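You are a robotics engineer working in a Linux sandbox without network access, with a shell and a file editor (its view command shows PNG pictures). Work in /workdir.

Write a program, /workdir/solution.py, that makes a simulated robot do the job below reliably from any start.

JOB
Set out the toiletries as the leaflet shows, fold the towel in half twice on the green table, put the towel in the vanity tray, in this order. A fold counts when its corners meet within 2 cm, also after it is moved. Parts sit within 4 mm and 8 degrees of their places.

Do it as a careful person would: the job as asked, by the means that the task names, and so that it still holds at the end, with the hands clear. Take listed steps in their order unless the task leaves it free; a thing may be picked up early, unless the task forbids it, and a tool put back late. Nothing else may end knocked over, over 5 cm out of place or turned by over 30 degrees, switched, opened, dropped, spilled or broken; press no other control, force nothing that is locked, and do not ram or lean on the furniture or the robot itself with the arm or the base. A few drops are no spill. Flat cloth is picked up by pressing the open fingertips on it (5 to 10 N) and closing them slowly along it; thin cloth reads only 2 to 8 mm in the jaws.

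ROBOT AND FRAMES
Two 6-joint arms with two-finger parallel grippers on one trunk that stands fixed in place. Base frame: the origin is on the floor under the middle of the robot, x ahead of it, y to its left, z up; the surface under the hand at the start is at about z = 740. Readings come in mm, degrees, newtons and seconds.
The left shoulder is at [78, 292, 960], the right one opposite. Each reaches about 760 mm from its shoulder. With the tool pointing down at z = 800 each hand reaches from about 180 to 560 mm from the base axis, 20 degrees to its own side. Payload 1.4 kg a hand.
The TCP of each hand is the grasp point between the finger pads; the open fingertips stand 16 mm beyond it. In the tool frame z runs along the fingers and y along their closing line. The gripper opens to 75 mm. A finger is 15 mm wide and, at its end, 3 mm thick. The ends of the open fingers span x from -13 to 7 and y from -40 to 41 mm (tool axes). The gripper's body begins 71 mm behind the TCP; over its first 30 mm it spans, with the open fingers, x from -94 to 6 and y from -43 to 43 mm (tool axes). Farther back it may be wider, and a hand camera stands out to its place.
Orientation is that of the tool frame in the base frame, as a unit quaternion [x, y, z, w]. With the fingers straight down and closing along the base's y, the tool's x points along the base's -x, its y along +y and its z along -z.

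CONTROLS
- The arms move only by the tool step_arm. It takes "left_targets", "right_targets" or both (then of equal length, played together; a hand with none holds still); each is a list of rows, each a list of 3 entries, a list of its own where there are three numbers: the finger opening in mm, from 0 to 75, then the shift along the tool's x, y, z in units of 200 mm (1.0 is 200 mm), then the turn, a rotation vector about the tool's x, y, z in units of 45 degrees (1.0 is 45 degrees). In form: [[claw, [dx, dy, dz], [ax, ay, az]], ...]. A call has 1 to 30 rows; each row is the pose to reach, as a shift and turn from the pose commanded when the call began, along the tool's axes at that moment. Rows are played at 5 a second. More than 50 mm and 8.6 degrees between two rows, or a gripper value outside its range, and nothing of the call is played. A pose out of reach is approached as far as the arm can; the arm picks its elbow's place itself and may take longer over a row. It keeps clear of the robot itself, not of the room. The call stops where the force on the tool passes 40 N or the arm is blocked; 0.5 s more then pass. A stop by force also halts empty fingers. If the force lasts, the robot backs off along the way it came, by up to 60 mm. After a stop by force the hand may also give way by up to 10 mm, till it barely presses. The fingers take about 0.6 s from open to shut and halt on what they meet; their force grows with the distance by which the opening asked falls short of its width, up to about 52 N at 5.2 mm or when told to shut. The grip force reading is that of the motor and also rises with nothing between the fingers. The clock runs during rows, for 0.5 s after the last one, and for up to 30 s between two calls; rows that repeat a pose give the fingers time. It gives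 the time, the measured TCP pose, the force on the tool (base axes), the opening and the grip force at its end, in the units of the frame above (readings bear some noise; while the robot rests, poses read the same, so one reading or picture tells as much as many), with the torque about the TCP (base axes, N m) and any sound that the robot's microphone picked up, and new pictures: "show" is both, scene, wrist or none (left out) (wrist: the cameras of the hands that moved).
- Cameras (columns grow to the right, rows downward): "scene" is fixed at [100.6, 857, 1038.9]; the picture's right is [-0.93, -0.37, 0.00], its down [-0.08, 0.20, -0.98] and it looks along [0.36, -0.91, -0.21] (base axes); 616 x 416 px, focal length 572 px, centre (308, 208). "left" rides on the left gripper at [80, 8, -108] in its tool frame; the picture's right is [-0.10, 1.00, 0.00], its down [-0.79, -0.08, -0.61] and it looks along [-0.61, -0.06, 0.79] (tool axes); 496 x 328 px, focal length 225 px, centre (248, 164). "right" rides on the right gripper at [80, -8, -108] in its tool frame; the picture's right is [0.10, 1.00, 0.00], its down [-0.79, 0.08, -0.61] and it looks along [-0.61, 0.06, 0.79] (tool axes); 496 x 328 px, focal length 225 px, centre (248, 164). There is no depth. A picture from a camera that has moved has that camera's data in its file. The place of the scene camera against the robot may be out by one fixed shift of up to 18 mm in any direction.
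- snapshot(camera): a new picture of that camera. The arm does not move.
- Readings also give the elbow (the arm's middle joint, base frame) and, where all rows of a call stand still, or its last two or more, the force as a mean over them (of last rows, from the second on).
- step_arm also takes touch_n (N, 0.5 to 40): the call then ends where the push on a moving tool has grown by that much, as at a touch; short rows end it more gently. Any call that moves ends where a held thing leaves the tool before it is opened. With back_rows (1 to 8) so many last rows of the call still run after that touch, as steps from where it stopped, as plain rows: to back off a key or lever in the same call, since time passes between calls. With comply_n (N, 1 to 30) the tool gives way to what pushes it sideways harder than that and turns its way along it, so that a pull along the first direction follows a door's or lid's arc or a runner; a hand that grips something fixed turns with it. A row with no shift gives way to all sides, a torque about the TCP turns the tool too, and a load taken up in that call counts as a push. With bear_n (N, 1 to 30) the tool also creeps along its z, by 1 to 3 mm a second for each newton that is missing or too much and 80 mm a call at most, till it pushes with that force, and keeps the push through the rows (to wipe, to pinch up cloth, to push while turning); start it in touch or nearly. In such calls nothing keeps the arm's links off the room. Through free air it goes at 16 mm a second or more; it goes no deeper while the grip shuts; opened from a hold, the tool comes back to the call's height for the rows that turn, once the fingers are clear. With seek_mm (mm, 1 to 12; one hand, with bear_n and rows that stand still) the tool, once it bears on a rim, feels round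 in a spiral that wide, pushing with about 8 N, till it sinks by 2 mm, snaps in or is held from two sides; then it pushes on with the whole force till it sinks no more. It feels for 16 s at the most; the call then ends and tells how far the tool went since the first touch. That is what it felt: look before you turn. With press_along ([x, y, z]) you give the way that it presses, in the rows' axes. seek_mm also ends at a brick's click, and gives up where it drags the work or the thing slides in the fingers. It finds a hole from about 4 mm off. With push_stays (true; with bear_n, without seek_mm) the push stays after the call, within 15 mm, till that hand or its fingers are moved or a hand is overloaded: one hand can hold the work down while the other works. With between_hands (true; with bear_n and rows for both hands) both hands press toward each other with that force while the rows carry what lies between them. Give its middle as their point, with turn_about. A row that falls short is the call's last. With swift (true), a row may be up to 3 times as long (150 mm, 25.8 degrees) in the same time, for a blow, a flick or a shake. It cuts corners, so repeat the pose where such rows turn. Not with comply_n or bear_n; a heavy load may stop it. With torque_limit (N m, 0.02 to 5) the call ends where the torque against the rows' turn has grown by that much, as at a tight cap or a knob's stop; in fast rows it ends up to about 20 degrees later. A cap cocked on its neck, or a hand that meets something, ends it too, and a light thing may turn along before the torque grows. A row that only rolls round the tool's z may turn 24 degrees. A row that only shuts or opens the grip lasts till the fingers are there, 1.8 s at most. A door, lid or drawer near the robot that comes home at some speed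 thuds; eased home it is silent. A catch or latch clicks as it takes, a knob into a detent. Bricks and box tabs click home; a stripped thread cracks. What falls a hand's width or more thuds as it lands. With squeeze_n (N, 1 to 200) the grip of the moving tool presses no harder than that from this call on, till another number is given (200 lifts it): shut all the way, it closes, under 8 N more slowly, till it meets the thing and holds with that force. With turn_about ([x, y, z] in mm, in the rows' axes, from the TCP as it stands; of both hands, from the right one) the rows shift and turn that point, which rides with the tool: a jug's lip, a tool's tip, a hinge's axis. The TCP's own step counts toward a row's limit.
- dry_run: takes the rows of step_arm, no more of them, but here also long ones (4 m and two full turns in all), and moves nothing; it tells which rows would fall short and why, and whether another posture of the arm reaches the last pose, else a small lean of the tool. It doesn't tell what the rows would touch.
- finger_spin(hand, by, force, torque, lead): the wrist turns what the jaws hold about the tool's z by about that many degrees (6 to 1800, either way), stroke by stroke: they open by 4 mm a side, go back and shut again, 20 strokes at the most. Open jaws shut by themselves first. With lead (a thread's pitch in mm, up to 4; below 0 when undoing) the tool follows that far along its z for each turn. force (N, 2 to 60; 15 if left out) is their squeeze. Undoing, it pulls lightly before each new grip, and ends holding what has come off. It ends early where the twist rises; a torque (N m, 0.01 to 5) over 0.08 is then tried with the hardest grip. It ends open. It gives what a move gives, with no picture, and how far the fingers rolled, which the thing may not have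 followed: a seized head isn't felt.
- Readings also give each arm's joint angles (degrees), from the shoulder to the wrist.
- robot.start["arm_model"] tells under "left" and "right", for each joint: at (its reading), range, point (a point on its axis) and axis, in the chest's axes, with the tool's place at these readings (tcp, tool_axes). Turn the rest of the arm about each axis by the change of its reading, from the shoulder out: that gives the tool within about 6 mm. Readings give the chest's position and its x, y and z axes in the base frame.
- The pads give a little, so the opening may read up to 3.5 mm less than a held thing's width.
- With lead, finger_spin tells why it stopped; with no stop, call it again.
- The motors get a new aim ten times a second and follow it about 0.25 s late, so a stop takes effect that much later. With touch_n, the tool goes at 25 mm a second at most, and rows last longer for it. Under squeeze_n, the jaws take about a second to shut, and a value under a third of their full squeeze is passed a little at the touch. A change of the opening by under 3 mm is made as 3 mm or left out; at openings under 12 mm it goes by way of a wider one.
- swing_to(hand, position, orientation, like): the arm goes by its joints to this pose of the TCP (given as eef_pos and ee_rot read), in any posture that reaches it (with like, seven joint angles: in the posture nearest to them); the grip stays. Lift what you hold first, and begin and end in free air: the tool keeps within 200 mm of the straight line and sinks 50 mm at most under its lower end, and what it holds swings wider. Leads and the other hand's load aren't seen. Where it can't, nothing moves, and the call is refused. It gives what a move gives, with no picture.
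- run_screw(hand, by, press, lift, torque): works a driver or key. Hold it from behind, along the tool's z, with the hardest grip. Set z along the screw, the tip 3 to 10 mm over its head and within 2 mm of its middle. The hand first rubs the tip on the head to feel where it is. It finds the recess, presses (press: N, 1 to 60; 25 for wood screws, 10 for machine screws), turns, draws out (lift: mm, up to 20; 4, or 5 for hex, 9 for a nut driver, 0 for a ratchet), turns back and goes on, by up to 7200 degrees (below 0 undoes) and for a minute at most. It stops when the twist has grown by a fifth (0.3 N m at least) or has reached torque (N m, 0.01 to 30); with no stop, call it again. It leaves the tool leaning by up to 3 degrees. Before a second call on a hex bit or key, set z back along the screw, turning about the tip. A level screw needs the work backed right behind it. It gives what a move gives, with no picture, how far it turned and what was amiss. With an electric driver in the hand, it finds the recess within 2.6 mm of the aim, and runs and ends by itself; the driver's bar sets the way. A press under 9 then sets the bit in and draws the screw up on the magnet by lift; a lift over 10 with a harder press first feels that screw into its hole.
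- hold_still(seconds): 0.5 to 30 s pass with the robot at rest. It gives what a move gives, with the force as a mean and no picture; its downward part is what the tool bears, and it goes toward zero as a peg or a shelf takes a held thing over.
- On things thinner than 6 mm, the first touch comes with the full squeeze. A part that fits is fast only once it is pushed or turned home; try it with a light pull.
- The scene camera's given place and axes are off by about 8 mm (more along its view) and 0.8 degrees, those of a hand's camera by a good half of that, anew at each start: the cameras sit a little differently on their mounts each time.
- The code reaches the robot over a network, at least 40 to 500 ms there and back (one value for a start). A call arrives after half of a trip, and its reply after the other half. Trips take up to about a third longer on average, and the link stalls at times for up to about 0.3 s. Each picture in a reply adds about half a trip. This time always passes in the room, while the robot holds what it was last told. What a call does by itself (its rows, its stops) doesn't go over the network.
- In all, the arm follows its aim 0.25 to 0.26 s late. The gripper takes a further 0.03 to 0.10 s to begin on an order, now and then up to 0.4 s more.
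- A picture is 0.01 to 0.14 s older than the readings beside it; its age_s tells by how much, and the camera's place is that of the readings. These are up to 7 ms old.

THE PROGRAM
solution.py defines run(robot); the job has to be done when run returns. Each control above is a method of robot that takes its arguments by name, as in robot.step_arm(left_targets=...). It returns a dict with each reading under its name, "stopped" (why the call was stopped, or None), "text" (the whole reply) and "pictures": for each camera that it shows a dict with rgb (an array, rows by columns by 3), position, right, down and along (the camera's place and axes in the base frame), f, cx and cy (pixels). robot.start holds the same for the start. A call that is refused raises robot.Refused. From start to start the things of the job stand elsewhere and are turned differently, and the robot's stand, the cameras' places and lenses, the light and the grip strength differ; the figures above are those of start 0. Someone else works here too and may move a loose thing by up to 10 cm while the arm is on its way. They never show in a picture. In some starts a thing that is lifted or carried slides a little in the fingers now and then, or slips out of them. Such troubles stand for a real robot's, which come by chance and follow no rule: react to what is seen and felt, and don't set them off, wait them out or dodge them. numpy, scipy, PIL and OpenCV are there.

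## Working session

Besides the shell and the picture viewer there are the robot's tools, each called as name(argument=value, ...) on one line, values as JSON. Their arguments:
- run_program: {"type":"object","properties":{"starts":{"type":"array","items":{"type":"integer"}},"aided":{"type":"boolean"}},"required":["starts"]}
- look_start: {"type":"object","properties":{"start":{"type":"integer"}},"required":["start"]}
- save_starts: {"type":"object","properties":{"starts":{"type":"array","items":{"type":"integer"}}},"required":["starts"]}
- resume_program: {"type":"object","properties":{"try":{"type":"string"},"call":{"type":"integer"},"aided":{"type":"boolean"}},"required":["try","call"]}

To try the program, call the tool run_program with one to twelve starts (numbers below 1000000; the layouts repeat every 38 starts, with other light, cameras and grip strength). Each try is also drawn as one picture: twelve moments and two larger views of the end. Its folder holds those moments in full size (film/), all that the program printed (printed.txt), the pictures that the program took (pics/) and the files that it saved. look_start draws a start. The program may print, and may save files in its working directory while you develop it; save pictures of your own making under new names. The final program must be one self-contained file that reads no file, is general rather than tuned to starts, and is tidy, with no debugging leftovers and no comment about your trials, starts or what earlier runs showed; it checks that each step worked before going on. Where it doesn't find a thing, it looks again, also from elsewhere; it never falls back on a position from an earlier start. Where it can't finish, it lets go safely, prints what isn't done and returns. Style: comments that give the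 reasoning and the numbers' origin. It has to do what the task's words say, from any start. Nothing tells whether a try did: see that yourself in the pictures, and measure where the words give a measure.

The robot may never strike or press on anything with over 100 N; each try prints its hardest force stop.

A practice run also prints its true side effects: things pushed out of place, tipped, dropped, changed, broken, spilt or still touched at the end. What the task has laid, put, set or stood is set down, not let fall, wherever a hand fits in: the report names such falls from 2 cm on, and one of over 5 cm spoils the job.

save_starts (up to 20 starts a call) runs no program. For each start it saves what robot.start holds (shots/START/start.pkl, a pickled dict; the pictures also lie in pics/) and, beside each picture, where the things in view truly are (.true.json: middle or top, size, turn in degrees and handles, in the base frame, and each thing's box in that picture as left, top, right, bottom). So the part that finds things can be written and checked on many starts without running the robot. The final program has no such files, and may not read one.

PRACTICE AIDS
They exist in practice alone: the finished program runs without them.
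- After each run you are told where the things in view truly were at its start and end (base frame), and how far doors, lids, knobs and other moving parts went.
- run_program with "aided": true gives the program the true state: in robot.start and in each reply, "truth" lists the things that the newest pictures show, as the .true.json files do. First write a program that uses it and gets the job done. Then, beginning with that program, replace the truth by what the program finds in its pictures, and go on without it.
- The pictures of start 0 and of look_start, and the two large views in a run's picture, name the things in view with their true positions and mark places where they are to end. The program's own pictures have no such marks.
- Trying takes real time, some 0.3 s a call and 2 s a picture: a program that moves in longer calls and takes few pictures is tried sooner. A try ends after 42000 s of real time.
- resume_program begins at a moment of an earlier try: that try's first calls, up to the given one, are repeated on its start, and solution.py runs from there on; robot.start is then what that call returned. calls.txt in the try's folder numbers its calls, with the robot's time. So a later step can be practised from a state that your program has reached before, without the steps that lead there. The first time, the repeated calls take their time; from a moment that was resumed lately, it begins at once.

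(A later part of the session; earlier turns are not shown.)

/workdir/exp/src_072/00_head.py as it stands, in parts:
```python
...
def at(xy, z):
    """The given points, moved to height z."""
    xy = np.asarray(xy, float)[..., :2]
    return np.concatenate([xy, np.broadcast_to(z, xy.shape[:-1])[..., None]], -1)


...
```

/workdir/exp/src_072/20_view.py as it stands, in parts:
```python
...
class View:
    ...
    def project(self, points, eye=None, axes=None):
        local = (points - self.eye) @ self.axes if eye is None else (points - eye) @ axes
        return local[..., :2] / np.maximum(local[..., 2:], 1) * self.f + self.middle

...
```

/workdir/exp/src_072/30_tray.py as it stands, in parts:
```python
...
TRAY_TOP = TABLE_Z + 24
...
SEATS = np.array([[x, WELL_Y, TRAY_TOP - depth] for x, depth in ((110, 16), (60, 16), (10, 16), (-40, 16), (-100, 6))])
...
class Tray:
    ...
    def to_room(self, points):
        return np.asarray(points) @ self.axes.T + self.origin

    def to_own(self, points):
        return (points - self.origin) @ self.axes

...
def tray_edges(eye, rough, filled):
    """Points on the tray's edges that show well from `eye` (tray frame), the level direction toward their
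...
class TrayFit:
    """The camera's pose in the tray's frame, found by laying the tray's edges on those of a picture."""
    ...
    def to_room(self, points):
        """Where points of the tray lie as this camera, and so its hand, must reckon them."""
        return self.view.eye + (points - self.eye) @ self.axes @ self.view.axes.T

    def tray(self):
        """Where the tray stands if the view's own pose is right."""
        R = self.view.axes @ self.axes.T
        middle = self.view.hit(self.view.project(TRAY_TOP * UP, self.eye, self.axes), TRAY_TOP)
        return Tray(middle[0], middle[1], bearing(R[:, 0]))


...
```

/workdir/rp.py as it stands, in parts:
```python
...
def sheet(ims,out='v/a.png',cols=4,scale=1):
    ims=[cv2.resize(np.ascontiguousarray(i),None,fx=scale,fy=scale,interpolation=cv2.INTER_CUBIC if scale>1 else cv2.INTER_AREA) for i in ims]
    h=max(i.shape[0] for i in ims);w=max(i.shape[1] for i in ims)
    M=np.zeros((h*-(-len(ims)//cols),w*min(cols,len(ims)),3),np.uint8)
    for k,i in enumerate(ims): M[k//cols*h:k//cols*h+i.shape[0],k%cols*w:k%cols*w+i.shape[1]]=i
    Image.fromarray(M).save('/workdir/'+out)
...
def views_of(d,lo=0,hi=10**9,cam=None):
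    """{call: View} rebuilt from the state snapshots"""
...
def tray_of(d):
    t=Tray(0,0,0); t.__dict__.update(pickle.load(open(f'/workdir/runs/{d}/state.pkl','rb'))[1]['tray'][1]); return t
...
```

```bash
cd /workdir && cat src/20_view.py; cat src/dev.py; cat rp.py
```

```text
# ---------------------------------------------------------------- pictures

def camera_axes(picture):
    return turn(turn_of(np.c_[picture["right"], picture["down"], picture["along"]]))


def log_colour(rgb):
    """log(red / green) and log(blue / green): these hardly change in a shadow."""
    logs = np.log(cv2.GaussianBlur(rgb.astype(np.float32), (0, 0), 0.8) + 3)
    return logs[..., 0] - logs[..., 1], logs[..., 2] - logs[..., 1]


def table_colour(rgb):
    """The table's colour in one camera. All colours are measured against it,
    which takes out the cast of that camera and of the light."""
    red, blue = log_colour(rgb)
    green = (red + blue < -0.18) & (red < 0.04) & (red > -0.4) & (blue > -0.45) & (rgb[..., 1] > 45)
    return np.array([np.median(red[green]), np.median(blue[green])]) if green.any() else np.array([-0.19, -0.17])


class View:
    """One hand picture with the calibrated pose of its camera."""

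    def __init__(self, arm, picture):
        self.arm, self.opening = arm, arm.opening
        self.f, self.middle = picture["f"], np.array([picture["cx"], picture["cy"]]) - 0.5
        self.size = np.array(picture["rgb"].shape[1::-1])
        self.rgb = picture["rgb"] * np.exp([-arm.white[0], 0, -arm.white[1]]).astype(np.float32)
        self.light = self.rgb.mean(2)
        self.red, self.blue = log_colour(self.rgb)
        # The picture's own pose is given more finely than the joint readings.
        R = camera_axes(picture) @ arm.eye_axes.T
        read_p, read_R = arm.chain(arm.q)[:2]
        miss = np.r_[picture["position"] - R @ arm.eye - read_p[0], turn_of(R @ read_R[0].T)]
        self.q = arm.q + np.linalg.solve(arm.jacobian(arm.q)[0], miss) + arm.slack
        self.place()

    def place(self):
        """Work out the camera's pose and what its own hand hides, by the present calibration."""
        self.eye, self.axes = self.arm.camera(*self.arm.pose(self.q))
        finger = np.array([(7, 0, 15), (7, 3, 15), (-6, 0, 16), (6, 24, -60), (6, 28, -72), (6, 19, -45),
                           (6, 0, -72), (-94, 0, -58), (-94, 24, -72)], float)
        parts = [(finger + [0, self.opening / 2, 0]) * [1, side, 1] for side in (-1, 1)]
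        parts.append(grid([-94.0, 6.0], [-45.0, 45.0], [-100.0, -63.0]).reshape(-1, 3))
        hand = np.zeros(self.light.shape, np.uint8)
        for part in parts:
            cv2.fillConvexPoly(hand, cv2.convexHull(np.rint(self.project(part, *self.arm.mount())).astype(np.int32)), 1)
        self.free = cv2.dilate(hand, np.ones((5, 5), np.uint8)) == 0

    def project(self, points, eye=None, axes=None):
        local = (points - self.eye) @ self.axes if eye is None else (points - eye) @ axes
        return local[..., :2] / np.maximum(local[..., 2:], 1) * self.f + self.middle

    def rays(self, pixels):
        return at((pixels - self.middle) / self.f, 1.0) @ self.axes.T

    def hit(self, pixels, z):
        """Where the pixels' rays meet the level z."""
        rays = self.rays(pixels)
        return self.eye + rays * ((z - self.eye[2]) / np.minimum(rays[..., 2:], -1e-3))

    def sample(self, image, points):
        """What an image of this view shows at points in the room (0 outside the picture)."""
        return pick(image, self.project(points))

    def table(self, darkest=14):
        return self.free & (self.red < 0.11) & (self.red + self.blue < 0.16) & (self.light > darkest)

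    def wood(self):
        return self.free & (self.red > 0.37) & (self.blue < -0.08)


def pick(image, pixels):
    columns, rows = np.reshape(pixels, (-1, 2)).T
    return ndimage.map_coordinates(np.asarray(image, np.float32), [rows, columns], order=1).reshape(pixels.shape[:-1])


def strongest(slopes, offsets):
    """For each row of slopes across an edge: where it peaks, to a fraction of a step, and how high."""
    rows, i = np.arange(len(slopes)), slopes[:, 1:-1].argmax(1) + 1
    before, peak, after = slopes[rows, i - 1], slopes[rows, i], slopes[rows, i + 1]
    fraction = np.clip(0.5 * (before - after) / (before - 2 * peak + after - 1e-9), -0.5, 0.5)
    proper = (peak >= np.maximum(before, after)) & (np.minimum(before, after) > 0)
    return offsets[i] + fraction * (offsets[1] - offsets[0]), peak * proper



# ======== development only
import pickle as _pickle, time as _time, traceback as _tb, zlib as _zlib
_LOG = []; _NOTES = []; _T = {}
def note(*a):
    s = ' '.join(np.array2string(x, precision=1 if np.abs(x).max(initial=0) > 30 else 2, suppress_small=True, max_line_width=400).replace('\n', '') if isinstance(x, np.ndarray) else ('%.2f' % x if isinstance(x, (float, np.floating)) else str(x)) for x in a)
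    _NOTES.append('[%d] %s' % (len(_LOG) - 1, s))
def truth(name):
    return _T.get(name)
def _keep(r):
    r = dict(r)
    for t in r.get('truth') or []:
        _T[t['name'] + ('_top' if 'top' in t else '')] = t
    r['pictures'] = {k: dict(v, rgb=cv2.imencode('.png', v['rgb'])[1]) for k, v in r.get('pictures', {}).items()}
    return r
class _Logged:
    def __init__(s, robot):
        s._r = robot; s.start = robot.start; s.Refused = robot.Refused; _LOG.append(('start', {}, _keep(robot.start)))
    def __getattr__(s, n):
        def f(**k):
            _snap()
            try: r = getattr(s._r, n)(**k)
            except s.Refused as e:
                _LOG.append((n, k, str(e))); note('REFUSED', n, str(e)); raise
            _LOG.append((n, k, _keep(r)))
            extra = [x + ': ' + str(r[x]) for x in r if not x.startswith(('left_', 'right_', 'chest', 'left joints', 'right joints')) and x not in ('stopped', 'text', 'time_s', 'truth', 'pictures', 'taken')]
            if extra: note('   >>', n, *extra)
            return r
        return f
_run = run
def run(robot):
    t = _time.time(); c = _time.process_time()
    try: _run(_Logged(robot))
    except Exception:
        note(_tb.format_exc()); print(_tb.format_exc()[-300:])
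    note('real', _time.time() - t, 'cpu', _time.process_time() - c)
    _dump_state(); _pickle.dump(_LOG, open('log.pkl', 'wb')); open('notes.txt', 'w').write('\n'.join(_NOTES) + '\n')

def _unpack(r):
    return dict(r, pictures={k: dict(v, rgb=cv2.imdecode(v['rgb'], 1)) for k, v in r['pictures'].items()})
class _Replay:
    class Refused(Exception): pass
    def __init__(s, d): s.L = _pickle.load(open('/workdir/runs/%s/log.pkl' % d, 'rb')); s.i = 0; s.start = _unpack(s.L[0][2])
    def __getattr__(s, n):
        def f(**k):
            s.i += 1; assert s.L[s.i][0] == n
            if isinstance(s.L[s.i][2], str): raise s.Refused(s.L[s.i][2])
            _LOG.append(s.L[s.i]); _keep(dict(s.L[s.i][2], pictures={}))
            return _unpack(s.L[s.i][2])
        return f
def mine(tray, p):
    """true base coordinates -> the program's frame"""
    t = truth('vanity tray_top')
    return tray.to_room((np.array(p) - at(t['top'], 0)) @ turn((t['yaw'] + 90) * UP) + [0, 34, 0])
_KEPT = {}; _SNAPS = {}
def keep(**k): _KEPT.update(k)
def _snap():
    import copy
    if 'body' in _KEPT: _SNAPS[len(_LOG) - 1] = [copy.deepcopy(a.__dict__) for a in _KEPT['body'].arms]
def _dump_state():
    _snap()
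    _pickle.dump((_SNAPS, {k: (type(v).__name__, {a: b for a, b in v.__dict__.items() if isinstance(b, (np.ndarray, float, int, str, bool, np.floating))}) for k, v in _KEPT.items() if k != 'body'}), open('state.pkl', 'wb'))
def resume(robot, d, call):
    """body and kept objects as they were after that call of that try"""
    snaps, objs = _pickle.load(open('/workdir/runs/%s/state.pkl' % d, 'rb'))
    L = _pickle.load(open('/workdir/runs/%s/log.pkl' % d, 'rb'))
    del _LOG[:]; _T.clear()
    for e in L[:call + 1]:
        _LOG.append(e if len(_LOG) == 0 or isinstance(e[2], str) else (e[0], e[1], dict(e[2], pictures={})))
        if not isinstance(e[2], str): _keep(dict(e[2], pictures={}))
    body = Body.__new__(Body); body.robot = robot; body.arms = []
    for s in snaps[call]:
        a = Arm.__new__(Arm); a.__dict__.update(s); a.read(robot.start); body.arms.append(a)
    body.left, body.right = body.arms
    out = {}
    for k, (c, s) in objs.items():
        o = globals()[c].__new__(globals()[c]); o.__dict__.update(s); out[k] = o
    keep(body=body, **out)
    return body, out
def ortho(views, cells, z=745.):
    ims = []
    for v in views:
        m = v.project(at(cells, z)).astype(np.float32)
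        ims.append(cv2.remap(v.rgb * v.free[..., None], m, None, cv2.INTER_LINEAR))
    ims = np.array(ims); w = (ims[..., 1:2] > 5) * ims[..., 1:2] ** 2
    return (ims * w).sum(0) / (w.sum(0) + 1e-6)
def corners_true(tray):
    t = truth('towel')
    return mine(tray, t['own_corners']) if t and truth('vanity tray_top') else np.zeros((0, 3))
_SHOTS = []
def shot(room, o):
    """picture of the work area in the tray's frame, 2 mm a pixel"""
    cells = room.tray.to_room(at(grid(np.arange(300, -300, -2.), np.arange(880, -100, -2.)), 745.))
    im = np.clip(ortho(o.views, cells) * [0.83, 1, 0.85], 0, 255).astype(np.uint8)
    cs = cv2.findContours((o.chart.read(o.mask, cells) > .5).astype(np.uint8), cv2.RETR_LIST, cv2.CHAIN_APPROX_NONE)[0]
    for c in cs: im[c[::4, 0, 1], c[::4, 0, 0]] = (0, 0, 255)
    _SHOTS.append([len(_LOG) - 1, im, room.tray])
    C = corners_true(room.tray)
    for i, c in enumerate(C): mark(c, (255, 0, 0), '%d:%d' % (i, c[2] - 740))
    cv2.putText(im, '%d %.2f' % (len(_LOG) - 1, o.cover), (4, 14), 0, 0.5, (255, 255, 0))
    note('shot', len(o.views), 'cover', o.cover, C.round(), truth('towel') and truth('towel')['lies_open'])
    _save_shot()
def _px(p):
    o = _SHOTS[-1][2].to_own(at(p, 0.)); return (int(round((880 - o[1]) / 2)), int(round((300 - o[0]) / 2)))
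def _save_shot(): cv2.imwrite('shot%04d.png' % _SHOTS[-1][0], _SHOTS[-1][1][..., ::-1])
def mark(p, colour=(255, 255, 0), text='', to=None):
    if not _SHOTS: return
    im = _SHOTS[-1][1]; cv2.circle(im, _px(p), 2, colour, -1)
    if to is not None: cv2.line(im, _px(p), _px(to), colour, 1)
    if text: cv2.putText(im, text, (_px(p)[0] + 3, _px(p)[1] - 3), 0, 0.35, colour)
    _save_shot()
def prepare(robot):
    body = Body(robot); keep(body=body)
    tray, views = calibrate(body)
    room = Room(body, tray, views); keep(tray=tray, room=room)
    room.park(body.right)
    return room
def resume_room(robot, d, call):
    body, K = resume(robot, d, call); room = K['room']; room.body = body; room.tray = K['tray']; room.things = {}
    for (kind, name), seat in zip([(Bottle, "lotion"), (Bottle, "mouthwash"), (Bottle, "bath gel"), (Carton, "dental kit"), (Soap, "soap")], SEATS):
        room.things[name] = kind(name, seat).balls(room.tray.to_room(seat), room.tray.axes)
    room.chart = Chart([-400, -850], [1300, 1300], 5.0)
    return room
def st(room, tag, *cams):
    for c in cams or ('scene',): room.body.robot.snapshot(camera=c)
    L = room.body.left; t = truth('towel')
    note(tag, corners_true(room.tray).round(), t['lies_open'], t['top_z'], 'gap', L.opening, 'tips', L.pose()[0] + L.pose()[1] @ PINCH)
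    return corners_true(room.tray)
_NAMES = {'lotion': 'lotion bottle', 'mouthwash': 'mouthwash bottle', 'bath gel': 'bath gel bottle', 'dental kit': 'dental kit', 'soap': 'wrapped soap'}
def off_truth(tray, item, foot, axes):
    """centre minus true centre, yaw minus true yaw, true tilt"""
    t = truth(_NAMES[item.name])
    if not t or not truth('vanity tray_top'): return np.zeros(0)
    return np.r_[foot + item.height / 2 * axes[:, 2] - mine(tray, t['centre']), 0 if item.round else wrap(bearing(axes[:, 1]) - t['yaw'], 180), t['tilt']].round(1)

def tw(T, tag, *cams):
    """true corners in the site's frame; a packet's corners against its first, in its own axes"""
    for c in cams: T.body.robot.snapshot(camera=c)
    C = corners_true(T.room.tray)
    if not len(C): return note(tag)
    own = lambda p: (p - T.site[0]) @ turn(T.site[1] * UP)
    tips = [own(a.pose()[0] + a.pose()[1] @ PINCH).round().astype(int).tolist() for a in T.body.arms if a.gap == 0 and a.opening > 0.5]
    D = norm((C[:, None] - C)[..., :2])[np.triu_indices(4, 1)]
    P = own(C)
    if D.max() < 80: P[1:] -= P[0]; D = D[[D.argmax()]]
    note(tag, str(P.round().astype(int).tolist()).replace(' ', ''), 'tips' * bool(tips), str(tips or '').replace(' ', ''), 'D', D[D < 80].round().astype(int).tolist())
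def setup(robot, d, call):
    room = resume_room(robot, d, call)
    T = Towel(room); keep(towel=T)
    return T
def pk(T, tag, *cams):
    """packet: centre, axis bearing, corners against the lowest in its own axes"""
    for c in cams: T.body.robot.snapshot(camera=c)
    t = truth('towel'); tray = T.room.tray
    if not t or not truth('vanity tray_top'): return note(tag)
    C, Q, M = corners_true(tray), mine(tray, t['corners']), mine(tray, t['centre'])
    i = norm((Q - C.mean(0))[:, :2]).argmin(); Q = np.roll(Q, -i, 0)
    a, b = Q[0] - Q[1] + Q[3] - Q[2], Q[0] - Q[3] + Q[1] - Q[2]
    if norm(a) < norm(b): a, b = b, a
    P = (C - C[0]) @ turn(bearing(a) * UP)
    note(tag, 'mid', tray.to_own(M)[:2].round(), 'axis %d %d' % (bearing(a), bearing(b)), 'size %d %d' % (norm(a) / 2, norm(b) / 2), 'top', t['top_z'], 'z0 %d' % (C[0, 2] - 740), str(P[1:].round().astype(int).tolist()).replace(' ', ''), 'D %d' % norm((C[:, None] - C)[..., :2]).max())
    return M, bearing(a)
"""offline helpers: load the sources and replay a logged try"""
import glob,pickle,sys,numpy as np,cv2
from PIL import Image
np.set_printoptions(linewidth=200,suppress=True,precision=2)
for _f in sorted(glob.glob('/workdir/src/[0-9]*.py')): exec(compile(open(_f).read(),_f,'exec'))
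if 'run' not in globals(): run=None
exec(open('/workdir/src/dev.py').read())
NOTES=_NOTES
class End(BaseException): pass
def unpack(r):
    return dict(r,pictures={k:dict(v,rgb=cv2.imdecode(v['rgb'],1)) for k,v in r['pictures'].items()})
import functools
@functools.lru_cache(1)
def load(d): return pickle.load(open(glob.glob(f'/workdir/runs/{d}/log.pkl')[0],'rb'))
class Replay:
    class Refused(Exception): pass
    def __init__(s,d,stop=None): s.L=load(d); s.i=0; s.start=unpack(s.L[0][2]); s.stop=stop or len(s.L)
    def __getattr__(s,n):
        def f(**k):
            s.i+=1
            if s.i>=min(len(s.L),s.stop+1) or s.L[s.i][0]!=n: raise End(f'{s.i} {n}')
            r=s.L[s.i][2]
            if isinstance(r,str): raise s.Refused(r)
            return unpack(r)
        return f
def sheet(ims,out='v/a.png',cols=4,scale=1):
    ims=[cv2.resize(np.ascontiguousarray(i),None,fx=scale,fy=scale,interpolation=cv2.INTER_CUBIC if scale>1 else cv2.INTER_AREA) for i in ims]
    h=max(i.shape[0] for i in ims);w=max(i.shape[1] for i in ims)
    M=np.zeros((h*-(-len(ims)//cols),w*min(cols,len(ims)),3),np.uint8)
    for k,i in enumerate(ims): M[k//cols*h:k//cols*h+i.shape[0],k%cols*w:k%cols*w+i.shape[1]]=i
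    Image.fromarray(M).save('/workdir/'+out)
def label(im,t):
    im=np.ascontiguousarray(im).copy(); cv2.putText(im,str(t),(4,14),0,0.5,(255,255,0)); return im
def pics(d,lo=0,hi=10**9,cam=None):
    return [label(p['rgb'],f'{i} {c}') for i,(n,k,r) in enumerate(load(d)) if lo<=i<=hi and not isinstance(r,str) for c,p in unpack(r)['pictures'].items() if cam in(None,c)]
def views_of(d,lo=0,hi=10**9,cam=None):
    """{call: View} rebuilt from the state snapshots"""
    snaps,objs=pickle.load(open(f'/workdir/runs/{d}/state.pkl','rb')); out={}
    for i,(n,k,r) in enumerate(load(d)):
        if not lo<=i<=hi or isinstance(r,str) or i not in snaps: continue
        for c,p in unpack(r)['pictures'].items():
            if c=='scene' or cam not in(None,c): continue
            a=Arm.__new__(Arm); a.__dict__.update(snaps[i-1 if i-1 in snaps else i][c=='right']); a.errors=snaps[max(snaps)][c=='right']['errors']; out[i]=View(a,p); out[i].raw=p['rgb']
    return out
def tray_of(d):
    t=Tray(0,0,0); t.__dict__.update(pickle.load(open(f'/workdir/runs/{d}/state.pkl','rb'))[1]['tray'][1]); return t
def truth_at(d,call):
    _T.clear()
    for n,k,r in load(d)[:call+1]:
        if not isinstance(r,str): _keep(dict(r,pictures={}))
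def room_of(d):
    room=Room.__new__(Room); room.__dict__.update(pickle.load(open(f'/workdir/runs/{d}/state.pkl','rb'))[1]['room'][1]); room.tray=tray_of(d); room.chart=Chart([-400, -850], [1300, 1300], 5.0); room.things={}
    snaps=pickle.load(open(f'/workdir/runs/{d}/state.pkl','rb'))[0]
    body=Body.__new__(Body); body.arms=[]
    for s in snaps[max(snaps)]:
        a=Arm.__new__(Arm); a.__dict__.update(s); body.arms.append(a)
    body.left,body.right=body.arms; room.body=body
    return room
def crops(d,lo,hi=10**9,cols=5,scale=1,box=(60,330,150,450)):
    out=[]
    for i,(n,k,r) in enumerate(load(d)):
        if lo<=i<=hi and not isinstance(r,str):
            for c,p in unpack(r)['pictures'].items():
                out.append(label(cv2.resize(p['rgb'][box[0]:box[1],box[2]:box[3]],(260,220)) if c=='scene' else p['rgb'][:220,118:378],f'{i} {c}'))
    sheet(out,cols=cols,scale=scale)
def shots(d,lo=0,hi=10**9,cols=8,scale=0.42,step=1):
    fs=[f for f in sorted(glob.glob(f'/workdir/runs/{d}/shot*.png')) if lo<=int(f[-8:-4])<=hi][::step]
    sheet([cv2.imread(f)[...,::-1] for f in fs],cols=cols,scale=scale); print(len(fs))
```

```bash
cd /workdir && cat > mo0.py <<'E'
from rp import *
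d='073_start1065'
V=views_of(d,60,99); tray=tray_of(d); tray.filled=[]
ims=[]
for i in (75,78,91):
    v=V[i]
    for near in (True,False):
        f=TrayFit(v,tray,near,0.3)
        print(i,near,f.count,f.wells,f.fair,f.good,f.to_room(at(SEATS[0],TRAY_TOP))-tray.to_room(at(SEATS[0],TRAY_TOP)))
    im=cv2.resize(v.raw,None,fx=2,fy=2,interpolation=cv2.INTER_CUBIC)
    raw=im.copy()
    P,_,_=tray_edges(tray.to_own(v.eye),False,[])
    for p in v.project(tray.to_room(P))*2+.5:
        cv2.circle(im,tuple(np.rint(p).astype(int).tolist()),1,(0,255,255),-1)
    f=TrayFit(v,tray,False,0.3)
    for p in v.project(P,f.eye,f.axes)*2+.5:
        cv2.circle(im,tuple(np.rint(p).astype(int).tolist()),1,(255,0,0),-1)
    ims+=[raw,im]
sheet(ims[:4],cols=2)
E
python3 mo0.py
```

```text
75 True 11 5 False False [-0.21 -1.43  0.31]
75 False 68 13 True False [  5.61 -11.81   8.21]
78 True 12 6 True False [ 0.65 -3.86 -1.79]
78 False 44 5 True False [ 6.26  2.34 10.76]
91 True 9 5 True False [0.48 3.54 2.12]
91 False 67 18 True True [ 5.7  -7.29  6.04]
```

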